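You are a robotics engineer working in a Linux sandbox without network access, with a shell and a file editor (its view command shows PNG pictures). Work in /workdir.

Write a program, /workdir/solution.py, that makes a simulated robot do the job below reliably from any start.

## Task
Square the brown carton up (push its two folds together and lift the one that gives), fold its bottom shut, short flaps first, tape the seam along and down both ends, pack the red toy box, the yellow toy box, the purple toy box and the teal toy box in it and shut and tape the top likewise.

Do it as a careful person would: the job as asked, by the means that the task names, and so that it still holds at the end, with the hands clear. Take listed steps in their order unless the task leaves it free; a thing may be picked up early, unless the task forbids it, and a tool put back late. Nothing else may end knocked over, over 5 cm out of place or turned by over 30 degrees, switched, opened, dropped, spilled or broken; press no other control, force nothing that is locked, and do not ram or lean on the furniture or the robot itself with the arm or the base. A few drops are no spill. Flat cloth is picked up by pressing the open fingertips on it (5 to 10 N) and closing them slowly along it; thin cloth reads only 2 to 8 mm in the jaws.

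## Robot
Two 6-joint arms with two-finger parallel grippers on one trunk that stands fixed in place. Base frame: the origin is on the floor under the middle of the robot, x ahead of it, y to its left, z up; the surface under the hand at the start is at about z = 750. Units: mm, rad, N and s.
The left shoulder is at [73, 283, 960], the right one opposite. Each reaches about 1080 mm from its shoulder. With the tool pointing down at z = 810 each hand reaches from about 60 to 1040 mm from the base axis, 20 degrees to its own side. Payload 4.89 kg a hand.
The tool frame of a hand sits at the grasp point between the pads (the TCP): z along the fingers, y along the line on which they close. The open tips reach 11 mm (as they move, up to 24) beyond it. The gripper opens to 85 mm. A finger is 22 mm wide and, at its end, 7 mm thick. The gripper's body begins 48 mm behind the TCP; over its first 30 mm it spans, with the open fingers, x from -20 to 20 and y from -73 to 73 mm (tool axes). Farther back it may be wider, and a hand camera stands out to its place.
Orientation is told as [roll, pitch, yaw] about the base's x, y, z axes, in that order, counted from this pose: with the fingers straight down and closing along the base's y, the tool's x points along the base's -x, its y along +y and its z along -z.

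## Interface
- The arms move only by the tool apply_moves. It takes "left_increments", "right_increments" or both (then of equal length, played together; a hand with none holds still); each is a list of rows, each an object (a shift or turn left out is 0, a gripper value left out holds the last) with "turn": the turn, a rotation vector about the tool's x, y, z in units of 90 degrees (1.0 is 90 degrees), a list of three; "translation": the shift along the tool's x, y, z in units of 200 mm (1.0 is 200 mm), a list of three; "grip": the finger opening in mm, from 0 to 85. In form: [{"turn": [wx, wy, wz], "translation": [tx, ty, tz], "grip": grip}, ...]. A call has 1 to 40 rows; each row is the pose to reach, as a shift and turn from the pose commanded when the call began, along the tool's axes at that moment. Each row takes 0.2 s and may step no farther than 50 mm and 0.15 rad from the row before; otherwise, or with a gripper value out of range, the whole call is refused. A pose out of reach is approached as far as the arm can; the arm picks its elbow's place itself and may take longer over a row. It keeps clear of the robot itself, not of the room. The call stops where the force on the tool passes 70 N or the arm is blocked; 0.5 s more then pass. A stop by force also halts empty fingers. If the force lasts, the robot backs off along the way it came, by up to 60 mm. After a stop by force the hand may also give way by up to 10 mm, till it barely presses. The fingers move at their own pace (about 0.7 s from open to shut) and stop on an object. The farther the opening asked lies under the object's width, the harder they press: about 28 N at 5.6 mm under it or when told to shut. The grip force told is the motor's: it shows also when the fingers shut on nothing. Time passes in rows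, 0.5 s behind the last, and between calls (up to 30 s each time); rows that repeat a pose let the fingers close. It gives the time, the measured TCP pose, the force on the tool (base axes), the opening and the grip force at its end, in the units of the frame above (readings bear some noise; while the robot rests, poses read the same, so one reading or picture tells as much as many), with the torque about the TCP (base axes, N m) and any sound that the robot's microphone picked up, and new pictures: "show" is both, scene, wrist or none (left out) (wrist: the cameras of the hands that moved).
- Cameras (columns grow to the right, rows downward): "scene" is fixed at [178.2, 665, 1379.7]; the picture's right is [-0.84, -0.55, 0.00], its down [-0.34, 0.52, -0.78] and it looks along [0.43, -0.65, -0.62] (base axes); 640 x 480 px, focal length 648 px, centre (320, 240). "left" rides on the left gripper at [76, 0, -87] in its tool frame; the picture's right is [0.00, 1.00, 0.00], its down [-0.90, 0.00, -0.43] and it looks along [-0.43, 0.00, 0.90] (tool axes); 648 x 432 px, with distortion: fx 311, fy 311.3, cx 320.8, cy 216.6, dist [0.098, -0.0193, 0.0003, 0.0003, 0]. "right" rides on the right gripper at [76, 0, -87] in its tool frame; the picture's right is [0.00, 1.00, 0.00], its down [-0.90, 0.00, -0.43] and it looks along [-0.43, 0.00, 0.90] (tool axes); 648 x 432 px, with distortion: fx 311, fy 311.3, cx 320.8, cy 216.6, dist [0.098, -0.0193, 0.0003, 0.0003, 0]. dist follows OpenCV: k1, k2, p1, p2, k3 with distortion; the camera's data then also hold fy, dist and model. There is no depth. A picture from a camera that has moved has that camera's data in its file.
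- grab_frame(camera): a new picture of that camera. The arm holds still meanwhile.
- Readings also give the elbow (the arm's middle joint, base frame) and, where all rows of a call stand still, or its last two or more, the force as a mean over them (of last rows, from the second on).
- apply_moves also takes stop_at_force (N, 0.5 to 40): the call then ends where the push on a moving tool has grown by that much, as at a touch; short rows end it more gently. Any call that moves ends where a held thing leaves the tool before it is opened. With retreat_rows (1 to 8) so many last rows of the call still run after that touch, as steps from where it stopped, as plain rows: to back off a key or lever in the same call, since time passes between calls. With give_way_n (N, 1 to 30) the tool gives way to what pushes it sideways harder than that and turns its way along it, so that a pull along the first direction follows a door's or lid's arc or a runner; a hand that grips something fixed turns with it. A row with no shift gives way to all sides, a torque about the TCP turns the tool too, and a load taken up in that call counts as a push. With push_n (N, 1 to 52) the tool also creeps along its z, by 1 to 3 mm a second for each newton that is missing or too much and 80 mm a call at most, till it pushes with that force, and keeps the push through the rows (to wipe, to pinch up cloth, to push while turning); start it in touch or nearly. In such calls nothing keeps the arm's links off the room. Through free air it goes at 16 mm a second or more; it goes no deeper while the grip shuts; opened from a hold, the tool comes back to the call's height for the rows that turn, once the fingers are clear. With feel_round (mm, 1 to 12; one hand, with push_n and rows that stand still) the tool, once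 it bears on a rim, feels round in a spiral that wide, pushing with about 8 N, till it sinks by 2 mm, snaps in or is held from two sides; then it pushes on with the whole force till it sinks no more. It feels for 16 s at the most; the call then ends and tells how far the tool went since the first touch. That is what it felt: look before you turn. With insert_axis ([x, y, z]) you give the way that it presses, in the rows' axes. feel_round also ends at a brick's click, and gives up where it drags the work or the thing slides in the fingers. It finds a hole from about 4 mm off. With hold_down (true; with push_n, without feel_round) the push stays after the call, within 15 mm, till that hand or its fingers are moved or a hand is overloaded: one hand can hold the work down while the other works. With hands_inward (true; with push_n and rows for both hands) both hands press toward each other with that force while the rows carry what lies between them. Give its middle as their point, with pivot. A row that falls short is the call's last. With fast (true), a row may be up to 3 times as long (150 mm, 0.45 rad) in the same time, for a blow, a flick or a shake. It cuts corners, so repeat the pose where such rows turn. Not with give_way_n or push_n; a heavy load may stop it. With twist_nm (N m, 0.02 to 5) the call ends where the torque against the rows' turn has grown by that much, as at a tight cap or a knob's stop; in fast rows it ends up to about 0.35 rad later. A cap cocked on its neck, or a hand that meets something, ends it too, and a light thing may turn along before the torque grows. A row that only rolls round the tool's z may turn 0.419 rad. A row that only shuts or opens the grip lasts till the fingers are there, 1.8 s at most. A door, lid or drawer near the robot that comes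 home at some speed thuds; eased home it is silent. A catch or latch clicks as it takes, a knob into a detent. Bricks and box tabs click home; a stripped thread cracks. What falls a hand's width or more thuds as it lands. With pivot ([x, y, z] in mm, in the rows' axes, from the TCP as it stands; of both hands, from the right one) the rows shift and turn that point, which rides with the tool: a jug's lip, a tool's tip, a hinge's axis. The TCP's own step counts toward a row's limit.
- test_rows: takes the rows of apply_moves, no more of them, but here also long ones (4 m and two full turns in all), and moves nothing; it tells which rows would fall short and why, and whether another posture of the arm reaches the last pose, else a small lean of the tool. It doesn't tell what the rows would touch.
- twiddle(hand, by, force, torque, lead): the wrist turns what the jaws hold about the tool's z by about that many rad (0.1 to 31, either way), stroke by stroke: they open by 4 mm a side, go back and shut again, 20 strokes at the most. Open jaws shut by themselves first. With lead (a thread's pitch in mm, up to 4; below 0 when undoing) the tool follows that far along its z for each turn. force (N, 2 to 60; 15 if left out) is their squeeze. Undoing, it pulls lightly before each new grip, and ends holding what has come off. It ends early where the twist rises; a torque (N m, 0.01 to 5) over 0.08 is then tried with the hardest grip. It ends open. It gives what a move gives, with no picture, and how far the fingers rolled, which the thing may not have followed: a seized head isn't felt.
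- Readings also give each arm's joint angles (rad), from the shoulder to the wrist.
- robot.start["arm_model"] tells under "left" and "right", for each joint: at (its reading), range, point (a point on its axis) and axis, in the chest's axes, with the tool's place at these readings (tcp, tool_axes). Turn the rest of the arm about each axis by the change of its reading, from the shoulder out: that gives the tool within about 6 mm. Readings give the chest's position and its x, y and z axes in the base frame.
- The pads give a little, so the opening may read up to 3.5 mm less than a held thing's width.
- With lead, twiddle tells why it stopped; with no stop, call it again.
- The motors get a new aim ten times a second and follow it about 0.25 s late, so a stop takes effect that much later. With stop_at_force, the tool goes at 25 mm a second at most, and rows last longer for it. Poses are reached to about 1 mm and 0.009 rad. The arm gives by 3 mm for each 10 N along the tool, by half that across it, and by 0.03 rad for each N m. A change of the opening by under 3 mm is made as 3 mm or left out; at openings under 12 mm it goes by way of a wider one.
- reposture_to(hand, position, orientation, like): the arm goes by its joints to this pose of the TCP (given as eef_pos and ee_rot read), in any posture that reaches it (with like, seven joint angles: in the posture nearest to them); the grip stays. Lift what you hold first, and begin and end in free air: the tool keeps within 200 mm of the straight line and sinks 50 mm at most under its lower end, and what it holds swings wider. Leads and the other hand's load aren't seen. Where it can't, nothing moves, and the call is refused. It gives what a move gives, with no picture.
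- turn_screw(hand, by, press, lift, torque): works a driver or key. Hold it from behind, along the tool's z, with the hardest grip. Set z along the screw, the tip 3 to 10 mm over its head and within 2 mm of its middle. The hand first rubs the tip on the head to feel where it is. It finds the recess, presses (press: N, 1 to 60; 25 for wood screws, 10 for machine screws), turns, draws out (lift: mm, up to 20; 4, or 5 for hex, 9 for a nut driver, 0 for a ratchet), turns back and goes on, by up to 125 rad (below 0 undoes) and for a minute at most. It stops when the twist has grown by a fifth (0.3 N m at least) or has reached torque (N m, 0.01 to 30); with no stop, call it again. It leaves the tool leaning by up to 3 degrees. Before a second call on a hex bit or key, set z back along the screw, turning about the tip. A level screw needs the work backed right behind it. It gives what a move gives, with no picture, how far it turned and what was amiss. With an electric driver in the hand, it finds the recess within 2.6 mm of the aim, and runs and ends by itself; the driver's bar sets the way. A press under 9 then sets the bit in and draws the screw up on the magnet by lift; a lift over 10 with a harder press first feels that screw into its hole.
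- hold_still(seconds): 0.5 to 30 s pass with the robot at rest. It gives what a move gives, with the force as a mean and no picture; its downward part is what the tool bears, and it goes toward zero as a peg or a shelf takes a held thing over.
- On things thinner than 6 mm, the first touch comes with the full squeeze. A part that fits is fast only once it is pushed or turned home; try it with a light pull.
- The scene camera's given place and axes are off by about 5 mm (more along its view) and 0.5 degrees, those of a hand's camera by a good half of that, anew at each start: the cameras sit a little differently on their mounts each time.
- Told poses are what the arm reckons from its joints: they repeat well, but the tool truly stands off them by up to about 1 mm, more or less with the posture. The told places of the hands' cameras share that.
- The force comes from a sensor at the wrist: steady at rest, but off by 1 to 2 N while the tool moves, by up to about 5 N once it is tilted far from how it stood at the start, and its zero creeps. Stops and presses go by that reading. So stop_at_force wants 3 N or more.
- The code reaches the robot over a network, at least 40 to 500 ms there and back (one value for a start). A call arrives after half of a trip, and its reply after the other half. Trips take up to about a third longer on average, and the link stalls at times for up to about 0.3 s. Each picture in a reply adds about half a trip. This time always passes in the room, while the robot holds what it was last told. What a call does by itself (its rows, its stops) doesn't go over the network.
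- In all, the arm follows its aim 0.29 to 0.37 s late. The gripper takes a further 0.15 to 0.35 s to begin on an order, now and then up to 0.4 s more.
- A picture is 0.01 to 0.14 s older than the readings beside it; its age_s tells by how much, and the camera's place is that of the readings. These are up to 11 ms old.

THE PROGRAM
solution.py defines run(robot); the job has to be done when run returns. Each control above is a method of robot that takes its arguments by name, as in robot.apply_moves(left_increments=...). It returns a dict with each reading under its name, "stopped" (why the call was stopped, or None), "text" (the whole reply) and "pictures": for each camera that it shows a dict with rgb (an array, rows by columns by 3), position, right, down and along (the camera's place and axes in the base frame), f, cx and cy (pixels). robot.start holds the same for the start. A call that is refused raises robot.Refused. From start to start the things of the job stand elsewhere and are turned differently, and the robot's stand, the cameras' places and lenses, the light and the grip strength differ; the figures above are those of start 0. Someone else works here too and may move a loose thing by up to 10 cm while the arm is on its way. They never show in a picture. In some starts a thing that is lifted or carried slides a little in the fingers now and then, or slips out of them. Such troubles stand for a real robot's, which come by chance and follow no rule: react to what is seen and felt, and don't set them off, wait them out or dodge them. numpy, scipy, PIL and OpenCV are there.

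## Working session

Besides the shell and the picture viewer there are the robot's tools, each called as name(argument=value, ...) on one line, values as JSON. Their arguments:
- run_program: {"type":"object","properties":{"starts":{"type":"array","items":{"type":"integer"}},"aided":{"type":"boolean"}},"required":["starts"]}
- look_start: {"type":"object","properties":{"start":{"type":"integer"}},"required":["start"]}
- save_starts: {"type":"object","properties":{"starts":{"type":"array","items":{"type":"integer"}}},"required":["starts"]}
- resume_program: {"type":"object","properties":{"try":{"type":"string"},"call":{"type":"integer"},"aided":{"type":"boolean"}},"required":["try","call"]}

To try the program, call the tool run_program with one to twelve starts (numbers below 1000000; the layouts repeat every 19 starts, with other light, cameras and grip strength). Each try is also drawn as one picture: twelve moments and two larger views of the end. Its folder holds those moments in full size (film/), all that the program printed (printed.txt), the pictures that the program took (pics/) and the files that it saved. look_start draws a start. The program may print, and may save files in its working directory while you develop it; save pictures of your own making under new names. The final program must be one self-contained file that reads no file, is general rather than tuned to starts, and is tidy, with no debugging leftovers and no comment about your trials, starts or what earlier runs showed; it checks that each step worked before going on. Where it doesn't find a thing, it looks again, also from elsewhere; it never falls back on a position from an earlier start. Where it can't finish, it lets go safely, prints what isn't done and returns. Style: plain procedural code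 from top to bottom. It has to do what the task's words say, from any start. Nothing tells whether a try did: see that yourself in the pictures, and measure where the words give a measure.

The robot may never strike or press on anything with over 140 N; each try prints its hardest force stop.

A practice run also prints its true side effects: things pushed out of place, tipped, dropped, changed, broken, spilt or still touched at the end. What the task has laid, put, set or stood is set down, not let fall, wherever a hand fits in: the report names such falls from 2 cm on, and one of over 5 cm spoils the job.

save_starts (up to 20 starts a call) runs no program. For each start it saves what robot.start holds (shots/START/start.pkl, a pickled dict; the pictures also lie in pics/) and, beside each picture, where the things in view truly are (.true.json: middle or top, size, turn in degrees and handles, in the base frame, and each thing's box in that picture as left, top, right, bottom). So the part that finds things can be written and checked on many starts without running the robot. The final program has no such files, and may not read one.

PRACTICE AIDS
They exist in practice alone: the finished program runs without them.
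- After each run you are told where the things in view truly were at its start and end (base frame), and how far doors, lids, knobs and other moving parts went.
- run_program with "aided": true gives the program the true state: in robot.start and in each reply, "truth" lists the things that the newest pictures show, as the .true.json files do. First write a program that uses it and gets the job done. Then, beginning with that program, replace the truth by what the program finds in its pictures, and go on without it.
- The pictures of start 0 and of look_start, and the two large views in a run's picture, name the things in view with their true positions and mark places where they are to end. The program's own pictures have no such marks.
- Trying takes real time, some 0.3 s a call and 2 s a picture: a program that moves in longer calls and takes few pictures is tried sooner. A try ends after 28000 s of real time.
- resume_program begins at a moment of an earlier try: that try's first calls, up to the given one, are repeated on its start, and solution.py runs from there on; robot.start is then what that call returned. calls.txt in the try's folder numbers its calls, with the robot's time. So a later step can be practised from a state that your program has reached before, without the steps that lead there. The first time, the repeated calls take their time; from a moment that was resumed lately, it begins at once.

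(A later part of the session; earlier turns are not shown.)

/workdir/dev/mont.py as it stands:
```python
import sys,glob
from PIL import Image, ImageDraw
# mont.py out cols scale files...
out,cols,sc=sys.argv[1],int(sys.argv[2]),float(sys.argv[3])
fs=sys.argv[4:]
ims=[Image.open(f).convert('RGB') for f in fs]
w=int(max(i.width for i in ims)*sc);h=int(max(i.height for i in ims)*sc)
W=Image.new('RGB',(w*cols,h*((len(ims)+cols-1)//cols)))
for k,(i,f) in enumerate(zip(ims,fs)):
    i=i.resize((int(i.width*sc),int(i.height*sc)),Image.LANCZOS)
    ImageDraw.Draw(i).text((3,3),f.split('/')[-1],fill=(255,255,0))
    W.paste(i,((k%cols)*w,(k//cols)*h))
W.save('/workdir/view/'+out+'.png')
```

View /workdir/view/a.png

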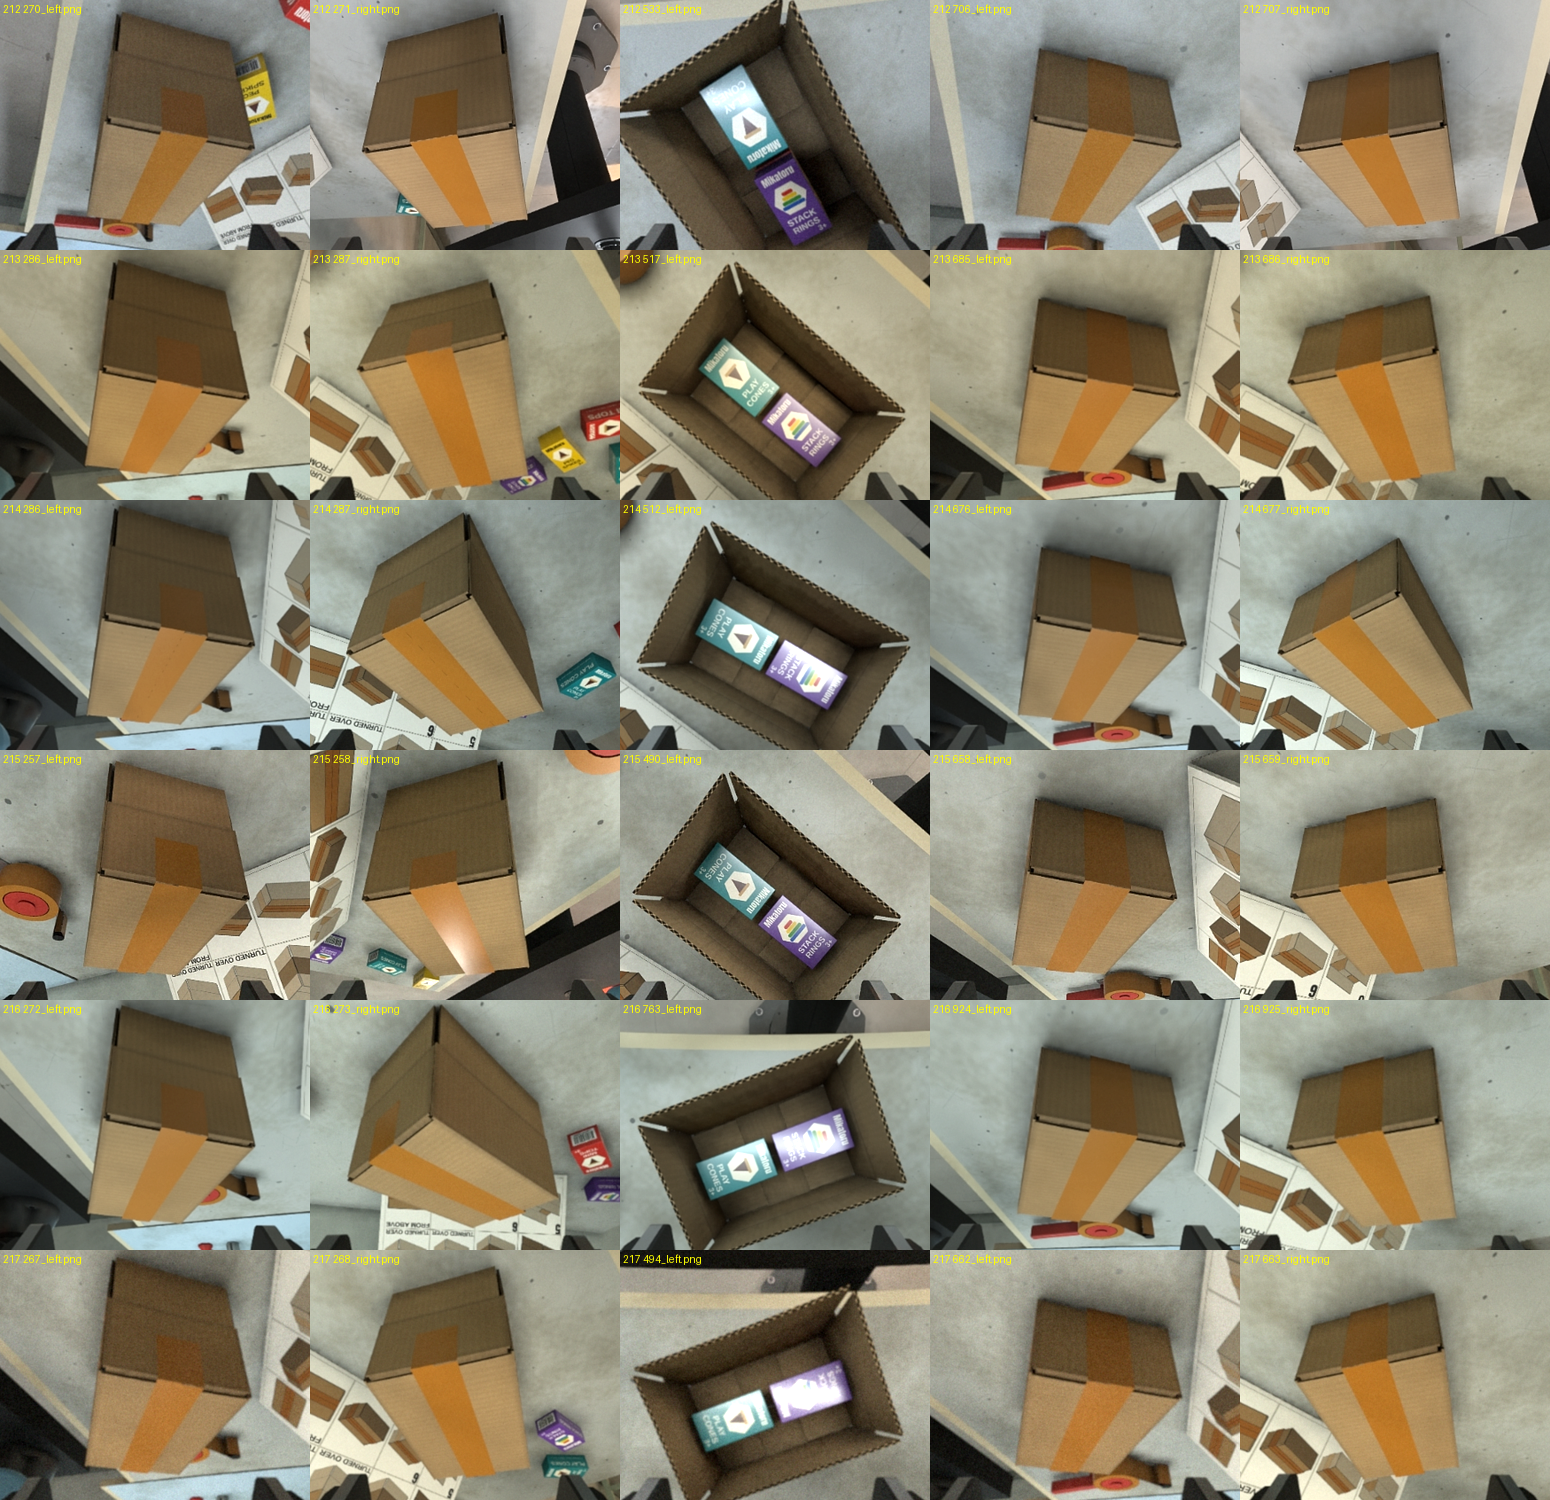

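View /workdir/view/b.png

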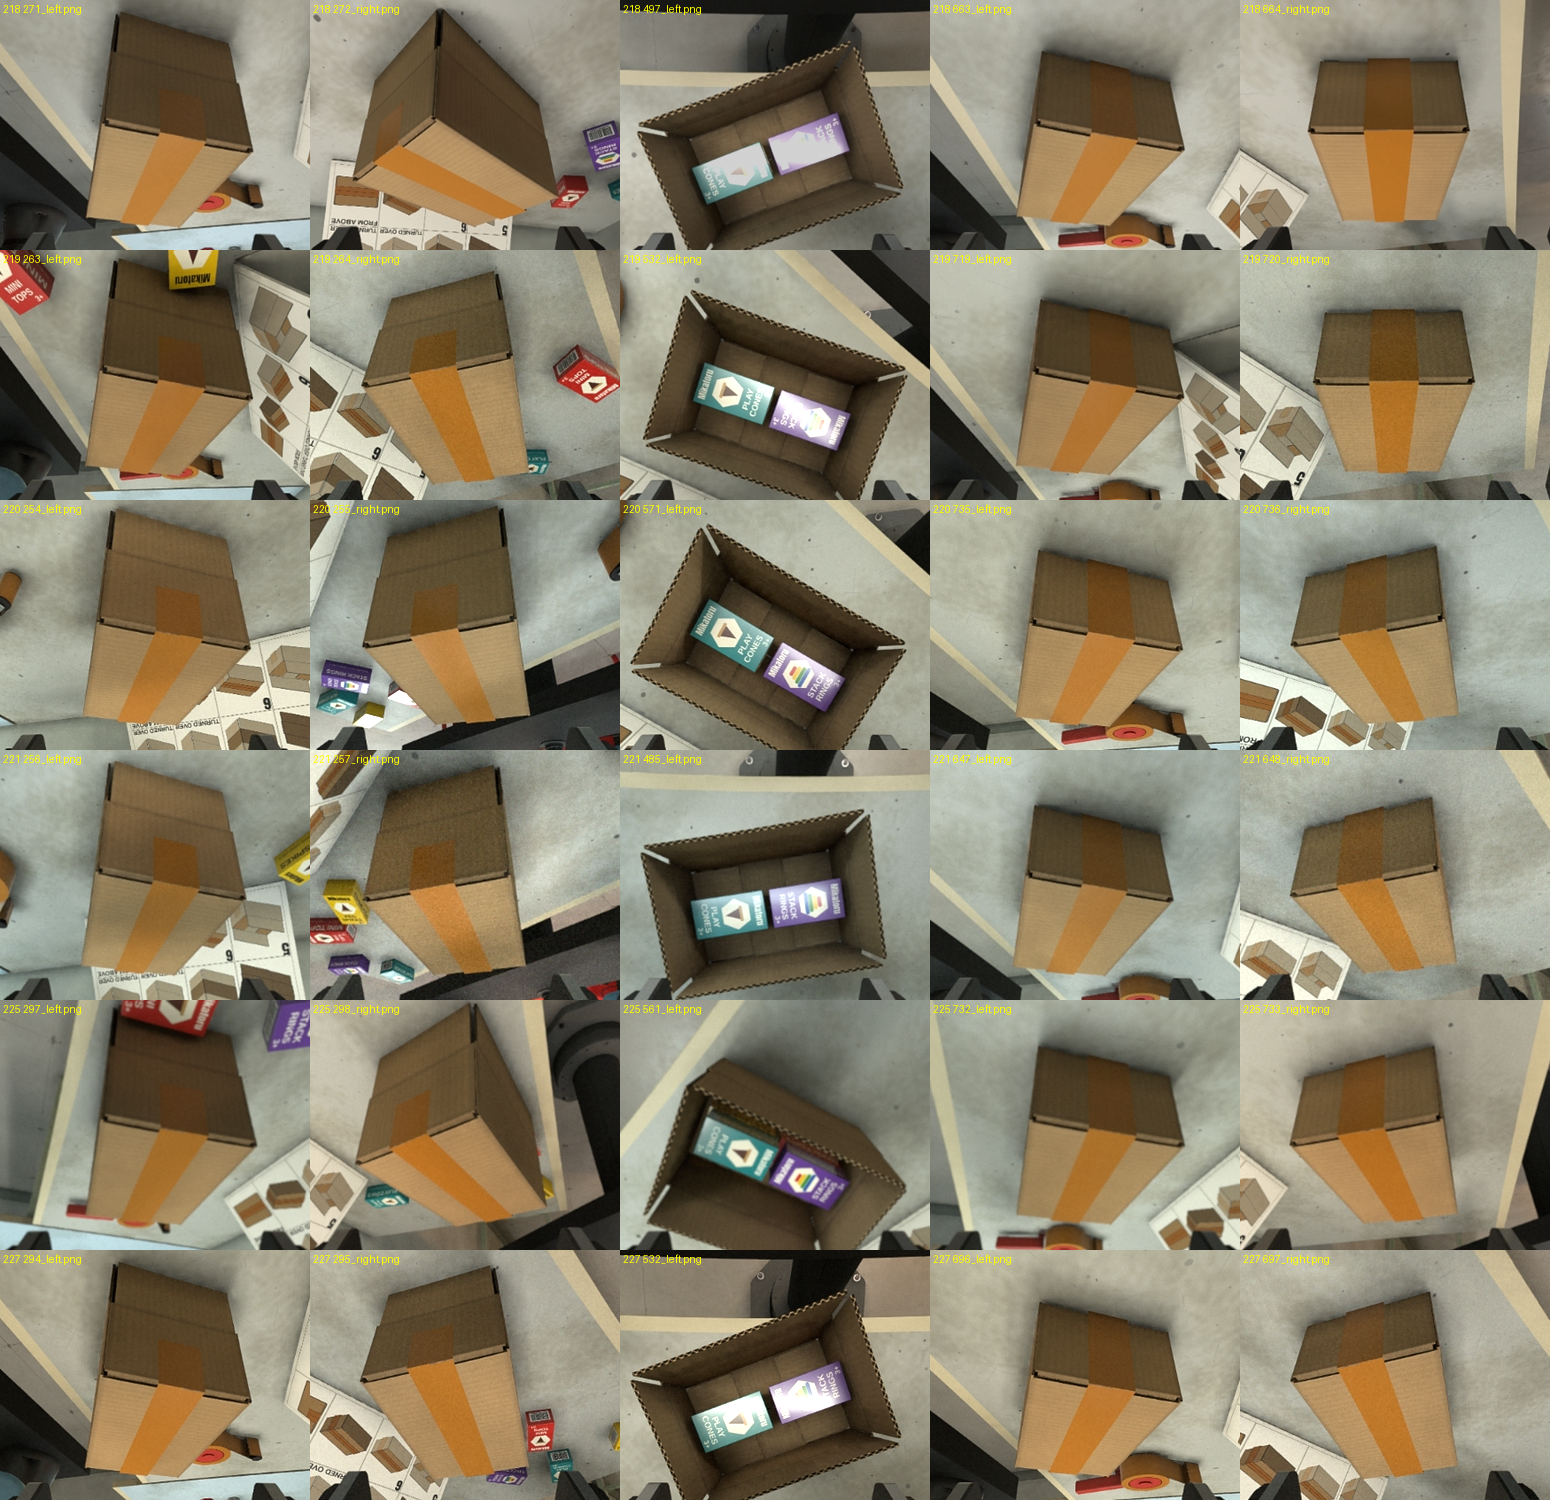

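```bash
cd /workdir; cat dev/ver.py; ls; ls -d */084* 2>/dev/null | head -20
```

```text
# ver.py RUNPREFIX first count: bottom tape (both ends), contents, top tape (both ends) of runs of the final build
import sys,glob,os,re,json,numpy as np
from PIL import Image, ImageDraw
runs=sorted(glob.glob('/workdir/runs/%s_start*'%sys.argv[1]))[int(sys.argv[2]):][:int(sys.argv[3])]
w,h=310,250
W=Image.new('RGB',(5*w,h*len(runs)))
for r,d in enumerate(runs):
    ps=sorted((int(f.split('_')[0]),f.split('_')[1][0],f) for f in os.listdir(d+'/pics') if f.endswith('png'))
    groups=[]
    for n,c,f in ps:
        if groups and (n-groups[-1][-1][0]==1 or (n-groups[-1][-1][0]==2 and c=='r' and groups[-1][-1][1]=='l')): groups[-1].append((n,c,f))
        else: groups.append([(n,c,f)])
    code=''.join({'lr':'P','l':'l','r':'r'}.get(''.join(g[1] for g in G),'S') for G in groups)
    ins=[m.start()+1 for m in re.finditer('(?=Pl+P)',code)][-1]
    while code[ins+1]=='l': ins+=1
    top=code.rindex('P')
    bottom=[i for i in range(1,ins) if code[i]=='P' and groups[i][0][0]-groups[i-1][-1][0]>55][-1]
    for k,f in enumerate([groups[bottom][0][2],groups[bottom][1][2],groups[ins][0][2],groups[top][0][2],groups[top][1][2]]):
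        im=Image.open(d+'/pics/'+f).convert('RGB').crop((150,10,500,292)).resize((w,h),Image.LANCZOS)
        a=np.asarray(im,float); im=Image.fromarray(np.clip(a*min(2,190/np.percentile(a,92)),0,255).astype('uint8'))
        ImageDraw.Draw(im).text((3,3),d.split('start')[1]+' '+f,fill=(255,255,0))
        W.paste(im,(k*w,r*h))
W.save('/workdir/view/%s.png'%(sys.argv[4] if len(sys.argv)>4 else 'a'))
__pycache__
dev
pics
runs
shots
solution.py
src
src_v1
src_v2
src_v3
start0
tab.py
view
runs/084_start212
runs/084_start213
runs/084_start214
runs/084_start215
runs/084_start216
runs/084_start217
runs/084_start218
runs/084_start219
runs/084_start220
runs/084_start221
runs/084_start225
runs/084_start227
```

```bash
cd /workdir; cat src/g_job.py
```

```text
# ---------------------------------------------------------------- the steps and their checks

def get_to_know_the_table():
    survey(NAMES)
    look_at_leaflet()
    for hand, middle in zip(HANDS, ((450, 150), (480, -100))):
        calibrate(hand, min(TOYS, key=lambda toy: np.linalg.norm(state["places"][toy][:2, 3] - middle)))
    state["table"] = known_table()
    state["box"] = state["places"].pop("flat")
    state["centre"] = state["box"][:2, 3]


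def knows_the_table():
    return "box" in state


def tube_form(angle):
    return (TABLE, FLAT_SHAPE) if angle < 8 else (TABLE + 1 + 77 * sin(angle), tube_shape(angle))


def is_square():
    """Measures the angle at which the short walls stand."""
    def model(numbers):
        height, shape = tube_form(max(8, numbers[3]))
        return placed(*numbers[:2], height, numbers[2]), shape

    angles = (0, 30, 60, 90, 120)
    state["angle"] = angles[find_carton([tube_form(angle) for angle in angles])]
    if state["angle"]:
        box = state["box"]
        numbers = fit(carton_sights(), model, np.r_[box[:2, 3], bearing(box[:3, 0]), state["angle"]], (8, 8, 3, 10))[1]
        state["box"], state["angle"] = model(numbers)[0], numbers[3]
        log("      angle %.1f" % state["angle"]); audit(False)  #D
    if abs(state["angle"] - 90) > 15:
        return False
    state["box"] = at_height(state["box"], LYING)
    return True


def square_up():
    """Does the next of these: make room for the flat carton, pop it open, bend it square."""
    angle, box = state["angle"], facing(state["box"])
    fold = at_height(box, TABLE) @ pose(-(110 + 75 * cos(angle)) * X)
    if angle >= 8:
        bend_square(fold, angle)
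        state["box"] = box @ pose((SLIDE - 75 * cos(angle)) * X)
        return
    state["box"] = facing(best_place(squaring_room, (-90, -80, -70, -100, -60), -5))
    if sum(apart(box, state["box"])) > 1:
        drag_flat(box, state["box"])
    else:
        pop_open(fold)


def shape_at(height):
    """The squared carton's shape when its middle is at this height."""
    if height != LYING:
        return carton_shape(*state["lids"][height], height == STANDING)
    if STANDING in state["taped"]:
        return turned(carton_shape(0, 0, 0, False), rot(X, 90))
    return tube_shape(state["angle"])


def look_again(*other_heights):
    find_carton([(height, shape_at(height)) for height in (state["box"][2, 3],) + other_heights])


def make_room(rooms, yaws):
    """Carries the carton to a place with room for the next step, if need be; tells its frame for that step."""
    glance()
    look_again()
    place = best_place(rooms, yaws)
    start, end = state["box"], facing(place)
    if sum(apart(start, end)) > 1:
        roll = best_roll(start, end, 0)[1]
        turn_carton(start, end, roll, roll)
        state["box"] = end
        look_again()
        if apart(state["box"], end)[0] > 28 or apart(state["box"], end)[1] > 6:
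            raise Trouble("the carton did not come along")
    return state["box"] @ pose(axes=rot(Z, 0 if place[1, 0] < 0 else 180))


def stands(height):
    if state["box"][2, 3] != height:
        look_again(rolled(state["box"])[2, 3])
    return state["box"][2, 3] == height


def roll_over():
    box = facing(make_room(rolling_room, (-90, -80, -100, -70, -110, -55, -40)))
    roll = best_roll(box, rolled(box), 90)[1]
    turn_carton(box, rolled(box), roll, roll + 90)


def is_folded():
    """Measures the angles of the long flaps."""
    def model(numbers):
        shape = carton_shape(short, *np.clip(numbers[3:], 0, 90), height == STANDING)
        return placed(*numbers[:2], height, numbers[2]), shape

    height = state["box"][2, 3]
    lids = [(0, 0, 0), (86, 43, 43), (86, 0, 43), (86, 43, 0), (90, 90, 90)]
    short, *angles = lids[find_carton([(height, carton_shape(*lid, height == STANDING)) for lid in lids])]
    box = state["box"]
    numbers = fit(carton_sights(), model, np.r_[box[:2, 3], bearing(box[:3, 0]), angles], (3, 3, 1, 8, 8))[1]
    state["box"], state["lids"][height] = model(numbers)[0], (short, *np.clip(numbers[3:], 0, 90))
    log("      lid", short, numbers[3:]); audit(False)  #D
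    return min(numbers[3:]) > 24


def closing_place():
    return make_room(closing_room, (-130, -120, -140, -110, 150, 135, 165))


def fold_shut():
    box = facing(closing_place())
    _, far, near = state["lids"][box[2, 3]]
    if max(far, near) <= 24:
        fold_flaps(box)
    else:
        fold_last_flap(box, 1 if far < near else -1, min(far, near))


def is_taped():
    """Sees whether the flaps lie shut under tape that runs along the seam and down both ends."""
    height = state["box"][2, 3]
    if not is_folded():
        return False
    keep("tape", state["box"], state["lids"][height], state["views"])  #D
    box, views = state["box"], state["views"]
    seam = [any(shows_tape(view, box, vec(along, 0, LID)) for view in views) for along in range(-100, 101, 20)]
    ends = [shows_tape(view, box, 112 * out + (LID - down) * Z)
            for view, out in zip(views, (-X, X)) for down in (12, 24, 36)]
    log("      tape", "".join("01"[int(s)] for s in ends[2::-1] + seam + ends[3:]))  #D
    if min(state["lids"][height]) > 75 and all(seam + ends):
        state["taped"].add(height)
    return height in state["taped"]


def tape():
    if min(state["lids"][state["box"][2, 3]]) <= 24:
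        return fold_shut()
    box = closing_place()
    tilt = take_gun()
    if tilt < 35:
        turn_in_jaws(tilt)
    measure_grasp(box)
    tape_seam(box)
    travel(resting("left"))
    move(right=gun_pose(box, 0, 130, 55), step=25, turn=6, tag="over box")
    put_back()


def gun_is_back():
    if "gun's place" in state:
        place = locate("gun")
        distance, angle = apart(place, state["gun's place"])
        if distance < 30 and angle < 18 and place[2, 3] == state["gun's place"][2, 3]:
            del state["gun's place"]
    return "gun's place" not in state


def fetch_gun():
    make_room(gun_room, (-90, -110, -130, -70))
    take_gun()
    put_back()


def is_packed(colour):
    """Looks for a toy box in the carton, from several sides, as the light may glare on it."""
    if colour in state["places"]:
        return False
    look_again()
    box = state["box"]
    for tilt, sides in ((0, (180, 140, 220)), (15, (180, 140, 220)), (15, (90, 130, 270))):
        view = look_down("left", box[:3, 3], sides, tilt)
        inside = outline(view, box, [block((-108, -73, 50), (108, 73, 50))], (0, 0), view["seen"].shape[::-1]) > 127
        keep("pack", colour, box, view); log("      inside", (inside & patches(view, colour, False)[0]).sum())  #D
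        if (inside & patches(view, colour, False)[0]).sum() > 1200:
            state["loose"].discard(colour)
            return True
    return False


def pack(colour):
    box = facing(make_room(packing_room, (-90, -110, -130, -70, -50)))
    take_toy(colour, box)
    stow_toy(box, TOYS.index(colour))


def back_off():
    """Draws both hands back, sets down what they hold and takes them clear."""
    if state.get("way back"):
        attempt(move, **state["way back"], step=15)
    for hand in HANDS[::-1]:
        attempt(move_hand, hand, state[hand] @ pose(-45 * Z), step=15)
    if state["held"]:
        attempt(put_back)
    attempt(travel, resting("left"), resting("right"))


def attempt(action, *arguments, **options):
    try:
        action(*arguments, **options)
    except (Trouble, state["robot"].Refused) as trouble:
        print("Trouble:", trouble)
        log("TROUBLE in back off", trouble)  #D


def until(check, action):
    """Acts till the check holds; tells whether it does."""
    for tries_left in range(6, -1, -1):
        try:
            if state["held"]:
                put_back()
            if check():
                return True
            if tries_left:
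                action()
        except (Trouble, state["robot"].Refused) as trouble:
            print("Trouble:", trouble)
            log("TROUBLE", trouble); peek("scene", "left", "right")  #D
            back_off()
    return False


def run(robot):
    robot = Counted(robot)  #D
    state.clear()
    state.update(robot=robot, reply=robot.start, heard="", held=None, views=None, casts={}, mounts={}, places={},
                 loose={"gun", *TOYS}, fallen={},
                 barred={hand: [] for hand in HANDS}, lids={STANDING: (0, 0, 0), UPRIGHT: (0, 0, 0)}, taped=set())
    state.update({hand: measured(hand) for hand in HANDS})
    restore()  #D
    steps = [("find the things on the table", knows_the_table, get_to_know_the_table),
             ("square the carton up", is_square, square_up),
             ("stand it bottom up", partial(stands, STANDING), roll_over),
             ("fold its bottom shut", is_folded, fold_shut),
             ("tape its bottom", is_taped, tape),
             ("put the tape gun back", gun_is_back, fetch_gun),
             ("turn the carton over", partial(stands, UPRIGHT), roll_over),
             *[("pack the " + NAMES[toy], partial(is_packed, toy), partial(pack, toy)) for toy in TOYS],
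             ("fold its top shut", is_folded, fold_shut),
             ("tape its top", is_taped, tape),
             ("put the tape gun back", gun_is_back, fetch_gun)]
    steps = steps[state.get("step", 0):]; first = state.get("step", 0)  #D
    for number, (name, check, action) in enumerate(steps):
        if not until(check, action):
            print("Not done:", "; ".join(step[0] for step in steps[number:]))
            log("FAILED", name)  #D
            break
        print("Done:", name)
        mark(name, first + number + 1)  #D
    attempt(travel, resting("left"), resting("right"))
```

```bash
cd /workdir; ls runs/084_start216 | head -20; cat runs/084_start216/printed.txt; grep -n "def stow_toy" -A75 src/d_act.py src/f_look.py src/e_plan.py | cut -d- -f3- | head -120
```

```text
calls.txt
film
film.png
pics
printed.txt
solution.py
Done: find the things on the table
Done: square the carton up
Done: stand it bottom up
Done: fold its bottom shut
Done: tape its bottom
Done: put the tape gun back
Done: turn the carton over
Done: pack the red toy box
Trouble: the toy box does not go down to its place
Done: pack the yellow toy box
Trouble: the toy box does not go down to its place
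Done: pack the purple toy box
Trouble: the teal toy box has slid in the fingers
Done: pack the teal toy box
Done: fold its top shut
Done: tape its top
Done: put the tape gun back
src/d_act.py:399:def stow_toy(box, count):
    """Brings a toy box in from the side, keeping to its half of the carton, and sets it on what lies there."""
    end = (-1, 1)[count % 2]
    floor = 52 if set(TOYS) & set(state["fallen"]) else 40 * (count // 2)
    over = box @ in_carton(28, 240, end)
    sides = [shifted(over, side * 135 * box[:3, 1]) for side in (-1, 1)]
    sides.sort(key=lambda side: apart(state["left"], side)[0])
    entry = max(sides + [over], key=lambda option: min(12, room_with({"left": option}, obstacles())))
    travel(entry, height=1055, tag="to carton")
    check_toy_in_hand()
    move(over, step=25, tag="over carton"); audit()  #D
    move([box @ in_carton(*spot, end) for spot in ((28, 140), (33, 110), (33, floor + 20))], step=8, gently=True, tag="in")
    if feel("left", state["left"], -Z, 9, floor + 32) < 10:
        raise Trouble("the toy box does not go down to its place")
    width, state["held"] = state["held"]["width"], None
    move(grips=(width + 11, None), rest=4, tag="open")
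    move([box @ in_carton(33, 195, end)], step=15, tag="out")


# ---------------------------------------------------------------- righting what has fallen

def tip_over(name):
    """Takes a thing that stands on its edge by its top, and lays it over onto a broad side."""
    hand, place = hand_for(name), at_height(state["places"][name], TABLE) @ pose(31 * X * (name == "gun"))
    ways = []
    for side, camera in itertools.product((1, -1), (-X, X)):
        tool = pose(82 * Z, leaning(X, 0, camera))
        arc = [pose((0, 23 * side, 5), rot(X, -side * a)) @ pose(-23 * side * Y) @ tool for a in range(0, 56, 11)]
        ways.append([place @ p for p in [shifted(tool, 80 * Z), tool] + arc + [arc[-1] @ pose(-70 * Z)]])
    things = obstacles(without=name, box=state["box"])
    way = max(ways, key=lambda option: min([15] + [room_with({hand: p}, things) for p in option]))
    travel(**{hand: way[0]}, grips=(85, 85), tag="to tip")
    move_hand(hand, way[1], step=12, gently=True, tag="down")
    move_hand(hand, None, grip=32, rest=5, tag="shut")
    move_hand(hand, way[2:-1], step=10, gently=True, tag="tip")
    move_hand(hand, None, grip=75, rest=4, tag="open")
    move_hand(hand, [way[-1], shifted(way[-1], 80 * Z)], step=12, tag="off")


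def handle_end(point, tilt, camera):
    """The tool whose pads pinch the gun's handle at a point near its end, where the gun can swing between the jaws."""
    axes = leaning(-X, tilt, camera)
    return pose(point - 10 * axes[:, 2], axes)


def laying_way(place, camera):
    """The hand's way, from the last pose to the first, that swings the hanging gun over and lays it on its back."""
    points = [vec(190 - 310 * cos(angle), -17, 285 * sin(angle)) for angle in np.linspace(0, 90, 10)]
    return [place @ handle_end(point, 35, camera) for point in points] + [place @ handle_end(points[-1], -35, camera)]


def turn_gun_over():
    """Lifts the gun by the end of its handle and lays it down the other way up, near its place."""
    def room(tools):
        return least((room_at(resting("left"), tool, things) for tool in tools), -30)

    things, options = obstacles(without="gun", box=state["box"])[1:], []
    yaws = (0, 180, 30, -30, 150, 210, 60, -60, 120, 240)
    places = [state["gun's place"] @ placed(0, y, 0, yaw) for y in (0, 60, -60) for yaw in yaws]
    for camera in (-X, X):
        tools = [state["places"]["gun"] @ handle_end(vec(-120, 17, -8), tilt, camera) for tilt in (0, -20, 20, -35, 35)]
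        tool = max(tools, key=lambda option: min(20, room([option, shifted(option, 320 * Z)])))
        for place in places:
            ground = min(gap_to_block(moved_balls(place, GUN_BALLS), *thing) for thing in things)
            options.append((min(20, ground, room([tool] + laying_way(place, -camera)[::2])), tool, place, camera))
    _, tool, place, camera = max(options, key=lambda option: option[0])
    log("      flip %.0f" % _, place[:3, 3], bearing(place[:3, 0]), camera, tool[:3, 2])  #D
    grip_handle(tool, pose((-130, -17, 0), axes_from(X, Z * -camera[0])))
    state["held"].update({"from": place, "way": laying_way(place, -camera)})
    move(right=shifted(tool, 320 * Z), step=15, tag="hang")
    put_back()


def find_lying(name):
    """Finds a thing and, if it has fallen so that it cannot be used, sets it right."""
    for _ in range(4):
```

```bash
cd /workdir; head -5 runs/084_start216/calls.txt | cut -c1-300; wc runs/084_start216/calls.txt; ls runs/084_start216/pics | grep png | tr '\n' ' '; grep -n "def check_toy_in_hand" -A40 src/d_act.py; grep -n "def take_toy" -A45 src/d_act.py; grep -n "def in_carton" -A10 src/*.py; grep -n "^def feel" -A28 src/c_arm.py
```

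```text
1 3.8 s apply_moves
2 4.0 s grab_frame
3 4.4 s grab_frame
4 4.7 s grab_frame
5 11.2 s apply_moves
  869  3476 20966 runs/084_start216/calls.txt
000_left.png 000_right.png 000_scene.png 002_scene.png 003_left.png 004_right.png 007_right.png 010_left.png 014_left.png 018_right.png 022_right.png 026_left.png 027_right.png 041_left.png 042_right.png 059_left.png 060_right.png 063_scene.png 064_left.png 065_right.png 068_left.png 069_right.png 083_left.png 084_right.png 096_left.png 097_right.png 100_scene.png 101_left.png 102_right.png 104_left.png 105_right.png 116_left.png 117_right.png 158_left.png 159_right.png 161_scene.png 162_left.png 163_right.png 165_left.png 166_right.png 168_right.png 172_right.png 184_left.png 272_left.png 273_right.png 275_right.png 277_left.png 278_right.png 280_scene.png 281_left.png 282_right.png 284_left.png 285_right.png 295_left.png 296_right.png 307_left.png 308_right.png 310_scene.png 311_left.png 312_right.png 314_left.png 315_right.png 326_left.png 327_right.png 329_scene.png 330_left.png 331_right.png 333_left.png 334_right.png 336_left.png 341_left.png 349_left.png 369_left.png 370_right.png 372_left.png 374_scene.png 375_left.png 376_right.png 378_left.png 379_right.png 381_left.png 386_left.png 393_left.png 487_scene.png 488_left.png 489_right.png 491_left.png 492_right.png 494_left.png 499_left.png 505_left.png 524_left.png 525_right.png 527_left.png 529_scene.png 530_left.png 531_right.png 533_left.png 534_right.png 536_left.png 540_left.png 546_left.png 600_left.png 601_right.png 603_left.png 605_left.png 607_left.png 609_left.png 611_scene.png 612_left.png 613_right.png 615_left.png 616_right.png 618_left.png 622_left.png 628_left.png 653_left.png 654_right.png 656_left.png 658_scene.png 659_left.png 660_right.png 662_left.png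 663_right.png 665_left.png 669_left.png 674_left.png 709_left.png 710_right.png 712_left.png 714_left.png 716_left.png 718_left.png 720_scene.png 721_left.png 722_right.png 724_left.png 725_right.png 727_left.png 731_left.png 737_left.png 760_left.png 761_right.png 763_left.png 765_left.png 766_right.png 768_scene.png 769_left.png 770_right.png 772_left.png 773_right.png 782_left.png 783_right.png 820_left.png 821_right.png 823_scene.png 824_left.png 825_right.png 827_left.png 828_right.png 830_right.png 833_right.png 843_left.png 924_left.png 925_right.png 927_right.png 383:def take_toy(colour, box):
384-    """Takes a toy box, which is narrower if it lies on its side, and lifts it."""
385-    toy = find_lying(colour)
386-    side = best_grasp(colour, box)
387-    grasp = toy @ toy_grasp(side)
388-    travel(shifted(grasp, 165 * Z), grips=(72, None), tag="over toy")
389-    move(shifted(grasp, 70 * Z), step=15, gently=True, tag="near toy")
390-    check_in_place(colour)
391-    move(grasp, step=12, gently=True, tag="down")
392-    move(grips=(45, None), rest=5, tag="shut")
393-    if opening("left") < 48:
394-        move(grips=(32, None), rest=5, tag="shut")
395-    take_hold(colour, 51 if opening("left") > 45 else 39, toy_grasp(side))
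396-    move(shifted(grasp, 30 * Z), step=10, tag="lift")
397-
398-
399-def stow_toy(box, count):
400-    """Brings a toy box in from the side, keeping to its half of the carton, and sets it on what lies there."""
401-    end = (-1, 1)[count % 2]
402-    floor = 52 if set(TOYS) & set(state["fallen"]) else 40 * (count // 2)
403-    over = box @ in_carton(28, 240, end)
404-    sides = [shifted(over, side * 135 * box[:3, 1]) for side in (-1, 1)]
405-    sides.sort(key=lambda side: apart(state["left"], side)[0])
406-    entry = max(sides + [over], key=lambda option: min(12, room_with({"left": option}, obstacles())))
407-    travel(entry, height=1055, tag="to carton")
408-    check_toy_in_hand()
409-    move(over, step=25, tag="over carton"); audit()  #D
410-    move([box @ in_carton(*spot, end) for spot in ((28, 140), (33, 110), (33, floor + 20))], step=8, gently=True, tag="in")
411-    if feel("left", state["left"], -Z, 9, floor + 32) < 10:
412-        raise Trouble("the toy box does not go down to its place")
413-    width, state["held"] = state["held"]["width"], None
414-    move(grips=(width + 11, None), rest=4, tag="open")
415-    move([box @ in_carton(33, 195, end)], step=15, tag="out")
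416-
417-
418-# ---------------------------------------------------------------- righting what has fallen
419-
420-def tip_over(name):
421-    """Takes a thing that stands on its edge by its top, and lays it over onto a broad side."""
422-    hand, place = hand_for(name), at_height(state["places"][name], TABLE) @ pose(31 * X * (name == "gun"))
423-    ways = []
424-    for side, camera in itertools.product((1, -1), (-X, X)):
425-        tool = pose(82 * Z, leaning(X, 0, camera))
426-        arc = [pose((0, 23 * side, 5), rot(X, -side * a)) @ pose(-23 * side * Y) @ tool for a in range(0, 56, 11)]
427-        ways.append([place @ p for p in [shifted(tool, 80 * Z), tool] + arc + [arc[-1] @ pose(-70 * Z)]])
428-    things = obstacles(without=name, box=state["box"])
src/d_act.py:372:def in_carton(along, height, end):
src/d_act.py-373-    """The tool in the carton, with the toy box toward one end and this high over the floor."""
src/d_act.py-374-    return pose(vec(end * along, 0, height - 22), leaning(X, 0, -end * X))
src/d_act.py-375-
src/d_act.py-376-
src/d_act.py-377-def best_grasp(colour, box):
src/d_act.py-378-    """The side from which the left hand has most room to take a toy box."""
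src/d_act.py-379-    things = obstacles(without=colour, box=box)[1:]
src/d_act.py-380-    return max((-1, 1), key=lambda side: room_at(state["places"][colour] @ toy_grasp(side), resting("right"), things))
src/d_act.py-381-
src/d_act.py-382-
```

```bash
cd /workdir; sed -n 390,490p runs/084_start216/calls.txt | tr '\n' ';' | cut -c1-3000; echo; sed -n 540,602p runs/084_start216/calls.txt | tr '\n' ';'; echo; grep -n "def feel" -A24 src/*.py | cut -d- -f3-; grep -n "def check_toy_in_hand" -A25 src/*.py | cut -d- -f3-; grep -n "^def put_back" -A32 src/*.py | cut -d- -f3-
```

```text
390 903.5 s apply_moves;391 905.0 s apply_moves;392 906.4 s apply_moves;393 907.9 s apply_moves;394 909.3 s apply_moves;395 910.8 s apply_moves;396 912.2 s apply_moves;397 913.7 s apply_moves;398 915.2 s apply_moves;399 916.6 s apply_moves;400 918.1 s apply_moves;401 919.5 s apply_moves;402 921.0 s apply_moves;403 922.4 s apply_moves;404 923.9 s apply_moves;405 925.3 s apply_moves;406 926.8 s apply_moves;407 928.2 s apply_moves;408 929.7 s apply_moves;409 931.1 s apply_moves;410 932.6 s apply_moves;411 934.0 s apply_moves;412 935.5 s apply_moves;413 936.9 s apply_moves;414 938.4 s apply_moves;415 939.8 s apply_moves;416 941.3 s apply_moves;417 942.7 s apply_moves;418 944.2 s apply_moves;419 945.6 s apply_moves;420 947.1 s apply_moves;421 948.5 s apply_moves;422 950.0 s apply_moves;423 951.4 s apply_moves;424 952.9 s apply_moves;425 954.3 s apply_moves;426 955.8 s apply_moves;427 957.2 s apply_moves;428 958.7 s apply_moves;429 960.1 s apply_moves;430 961.6 s apply_moves;431 963.0 s apply_moves;432 965.9 s apply_moves;433 968.0 s apply_moves;434 973.0 s apply_moves;435 974.9 s apply_moves;436 979.0 s apply_moves;437 979.1 s grab_frame;438 979.5 s grab_frame;439 979.8 s grab_frame;440 986.1 s apply_moves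;441 986.3 s grab_frame;442 986.6 s grab_frame;443 991.5 s apply_moves;444 991.7 s grab_frame;445 997.3 s apply_moves;446 999.0 s apply_moves;447 1003.6 s apply_moves;448 1005.3 s apply_moves;449 1005.4 s grab_frame;450 1009.2 s apply_moves;451 1011.9 s apply_moves;452 1013.3 s apply_moves;453 1018.4 s apply_moves;454 1022.5 s apply_moves;455 1022.7 s grab_frame;456 1024.8 s apply_moves;457 1032.1 s apply_moves;458 1035.4 s apply_moves;459 1037.0 s apply_moves;460 1038.5 s apply_moves;461 1039.9 s apply_moves;462 1041.3 s apply_moves;463 1042.8 s apply_moves;464 1044.2 s apply_moves;465 1045.7 s apply_moves;466 1047.1 s apply_moves;467 1048.6 s apply_moves;468 1050.0 s apply_moves;469 1051.5 s apply_moves;470 1054.0 s apply_moves;471 1057.6 s apply_moves;472 1062.7 s apply_moves;473 1062.9 s grab_frame;474 1063.2 s grab_frame;475 1068.1 s apply_moves;476 1068.3 s grab_frame;477 1071.3 s apply_moves;478 1071.5 s grab_frame;479 1071.8 s grab_frame;480 1072.1 s grab_frame;481 1078.2 s apply_moves;482 1078.4 s grab_frame;483 1078.7 s grab_frame;484 1083.6 s apply_moves;485 1083.8 s grab_frame;486 1088.6 s apply_moves;487 1093.3 s apply_moves;488 1094.9 s apply_moves;489 1095.1 s grab_frame;490 1098.9 s apply_moves;

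540 1194.4 s apply_moves;541 1195.9 s apply_moves;542 1197.3 s apply_moves;543 1200.2 s apply_moves;544 1202.2 s apply_moves;545 1206.8 s apply_moves;546 1212.0 s apply_moves;547 1212.2 s grab_frame;548 1212.5 s grab_frame;549 1217.4 s apply_moves;550 1217.6 s grab_frame;551 1219.8 s apply_moves;552 1220.0 s grab_frame;553 1224.6 s apply_moves;554 1224.8 s grab_frame;555 1229.0 s apply_moves;556 1229.2 s grab_frame;557 1232.3 s apply_moves;558 1232.5 s grab_frame;559 1232.8 s grab_frame;560 1233.0 s grab_frame;561 1239.2 s apply_moves;562 1239.4 s grab_frame;563 1239.7 s grab_frame;564 1244.6 s apply_moves;565 1244.8 s grab_frame;566 1249.7 s apply_moves;567 1254.3 s apply_moves;568 1256.0 s apply_moves;569 1256.2 s grab_frame;570 1260.0 s apply_moves;571 1262.4 s apply_moves;572 1263.9 s apply_moves;573 1268.9 s apply_moves;574 1272.9 s apply_moves;575 1273.1 s grab_frame;576 1275.3 s apply_moves;577 1282.5 s apply_moves;578 1283.7 s apply_moves;579 1285.3 s apply_moves;580 1286.8 s apply_moves;581 1288.3 s apply_moves;582 1289.7 s apply_moves;583 1291.2 s apply_moves;584 1292.6 s apply_moves;585 1294.1 s apply_moves;586 1295.5 s apply_moves;587 1297.0 s apply_moves;588 1298.5 s apply_moves;589 1299.9 s apply_moves;590 1301.5 s apply_moves;591 1302.9 s apply_moves;592 1304.4 s apply_moves;593 1305.8 s apply_moves;594 1307.3 s apply_moves;595 1310.4 s apply_moves;596 1313.4 s apply_moves;597 1318.5 s apply_moves;598 1321.0 s apply_moves;599 1321.2 s grab_frame;600 1321.5 s grab_frame;601 1326.4 s apply_moves;602 1326.6 s grab_frame;
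src/a_geo.py:243:def feel(hand, start, way, push, reach):
    """Steps along a way, from where the hand is free, till it pushes with this force; tells how far it went."""
    for depth in (0, -8, -16, -24):
        move_hand(hand, shifted(start, depth * way), step=15, rest=3, tag="free")
        if -force(hand) @ way < 7:
            break
    state["free force"], felt = force(hand), 0.0
    while felt < push - 0.6:
        depth += np.clip((push - felt) * 0.3, 0.6, 3) if way[2] else np.clip((push - felt) * 1.2, 1, 5)
        if depth > reach:
            raise Trouble("the %s hand did not meet what it felt for" % hand)
        move_hand(hand, shifted(start, depth * way), rest=2, tag=None)
        felt = (state["free force"] - force(hand)) @ way
    log("      felt %.1f at %.1f" % (felt, depth))  #D
    return depth


def raised(hand, target, other, height, upright):
    """A pose over the target; if that is out of reach, it is drawn toward the way's other end or the shoulder."""
    axes = axes_from(-Z, target[:3, 0]) if upright else target[:3, :3]
    result = pose(target[:3, 3] + Z * max(0, height - target[2, 3]), axes)
    while np.linalg.norm(arm_plane(hand, result)[3]) > 800:
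        along, inward = [heading(bearing(point - result[:3, 3])) for point in (other[:3, 3], shoulder(hand))]
        result = shifted(result, 8 * (along if along @ inward > 0.5 else inward))
    return result
src/f_look.py:117:def check_toy_in_hand():
    """Sees whether the toy box still lies level between the fingers."""
    held, view = state["held"], grab("left")
    frame, shape = measured("left") @ np.linalg.inv(held["grasp"]), TOY_FORMS[held["from"][2, 3]]
    quality = max(match(view, patches(view, held["name"], glare)[0], frame, shape) for glare in (False, True))
    keep("hand", held, frame, view); log("      in hand %.2f" % quality)  #D
    if quality < 0.6:
        raise Trouble("the %s has slid in the fingers" % NAMES[held["name"]])


def measure_grasp(box):
    """Shows the hanging gun to the left camera, as it turns and slides a little in the jaws."""
    def model(numbers):
        grasp = shifted(gun_grasp(numbers[0]), vec(numbers[1], 0, numbers[2]))
        return measured("right") @ np.linalg.inv(grasp), TAPE_SHAPE + GUN_SHAPE[1:]

    gun, things = box @ gun_at(0, 130, 88), obstacles()
    options = [viewing(carried(gun, vec(50, -20, 0)), rot(Z, swing) @ -facing(box)[:3, 0], tilt, 300)
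               for swing in (0, 12, -12) for tilt in (78, 68, 58)]
    travel(max(options, key=lambda option: min(25, room_at(option, gun @ gun_hold(), things, gun))), gun @ gun_hold(),
           height=box[2, 3] + 320, grips=(85, None), step=30, turn=6, tag="show")
    view = grab("left")
    quality, numbers = fit([(view, coloured(view, "red") | coloured(view, "tape"))], model, vec(42, 0, 0), (4, 4, 3))
    state["held"]["grasp"] = np.linalg.inv(model(numbers)[0]) @ measured("right")
    log("      grasp %.2f" % quality, numbers); true_grasp()  #D
    if quality < 0.4 or np.any(np.abs(numbers - vec(42, 0, 0)) > (10, 14, 8)):
src/d_act.py:297:def put_back():
    """Sets what is held down where it was taken from, or on what has been put there since."""
    held = state["held"]
    hand, other, place = held["hand"], other_hand(held["hand"]), held["from"]
    way = lifting_way(place, carried(held["grasp"], PINCH)) if holds_gun() else [place @ held["grasp"]]
    way = held.get("way", way)
    clear = 18 if holds_gun() else 90
    near = shifted(way[0], clear * Z)
    way = [p for p in way[::-1] if p[2, 3] > near[2, 3]] or [shifted(near, 40 * Z)]
    travel(**{other: resting(other)}, tag="other away")
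    travel(**{hand: way[0]}, height=1130, step=25, turn=6, tag="over place"); true_grasp()  #D
    try:
        move_hand(hand, way, step=8, gently=True, tag="lower")
        lies_level = feel(hand, near, -Z, 7, clear + 18) > clear - 12
    except Trouble as trouble:
        print("Trouble:", trouble)
        log("TROUBLE in put back", trouble)  #D
        lies_level = False
    state["held"], state["places" if lies_level else "fallen"][held["name"]] = None, place
    move_hand(hand, None, grip=held["width"] + 25, rest=4, tag="open")
    move_hand(hand, shifted(state[hand], 120 * Z), step=20, tag="up")


def roll_tape(box, places, inward, push, depth):
    """Rolls the tape on through these places, keeping up the push; tells how deep the gun is led for that."""
    inward = box[:3, :3] @ inward
    for place in places:
        move(right=shifted(gun_pose(box, *place), depth * inward), step=8, turn=4, rest=2, tag=None)
        felt = (state["free force"] - force("right")) @ inward
        log("     ", np.round(place).tolist(), "d %.1f F" % depth, (force("right") - state["free force"]) @ box[:3, :3], "w%.1f" % opening("right"))  #D
        if felt < 1:
            raise Trouble("the roller lost touch with the carton")
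        depth += np.clip((push - felt) * (0.5 if inward[2] < -0.5 else 1.0), -4, 4)
```

```bash
cd /workdir; d=runs/084_start216/pics; rm -f view/c.png; python3 dev/mont.py c 4 0.6 $d/372_left.png $d/386_left.png $d/393_left.png $d/487_scene.png $d/505_left.png $d/527_left.png $d/540_left.png $d/546_left.png $d/603_left.png $d/628_left.png $d/674_left.png $d/712_left.png; ls -la view/c.png
```

```text
-rw-r--r-- 1 agent agent 1595349 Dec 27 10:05 view/c.png
```

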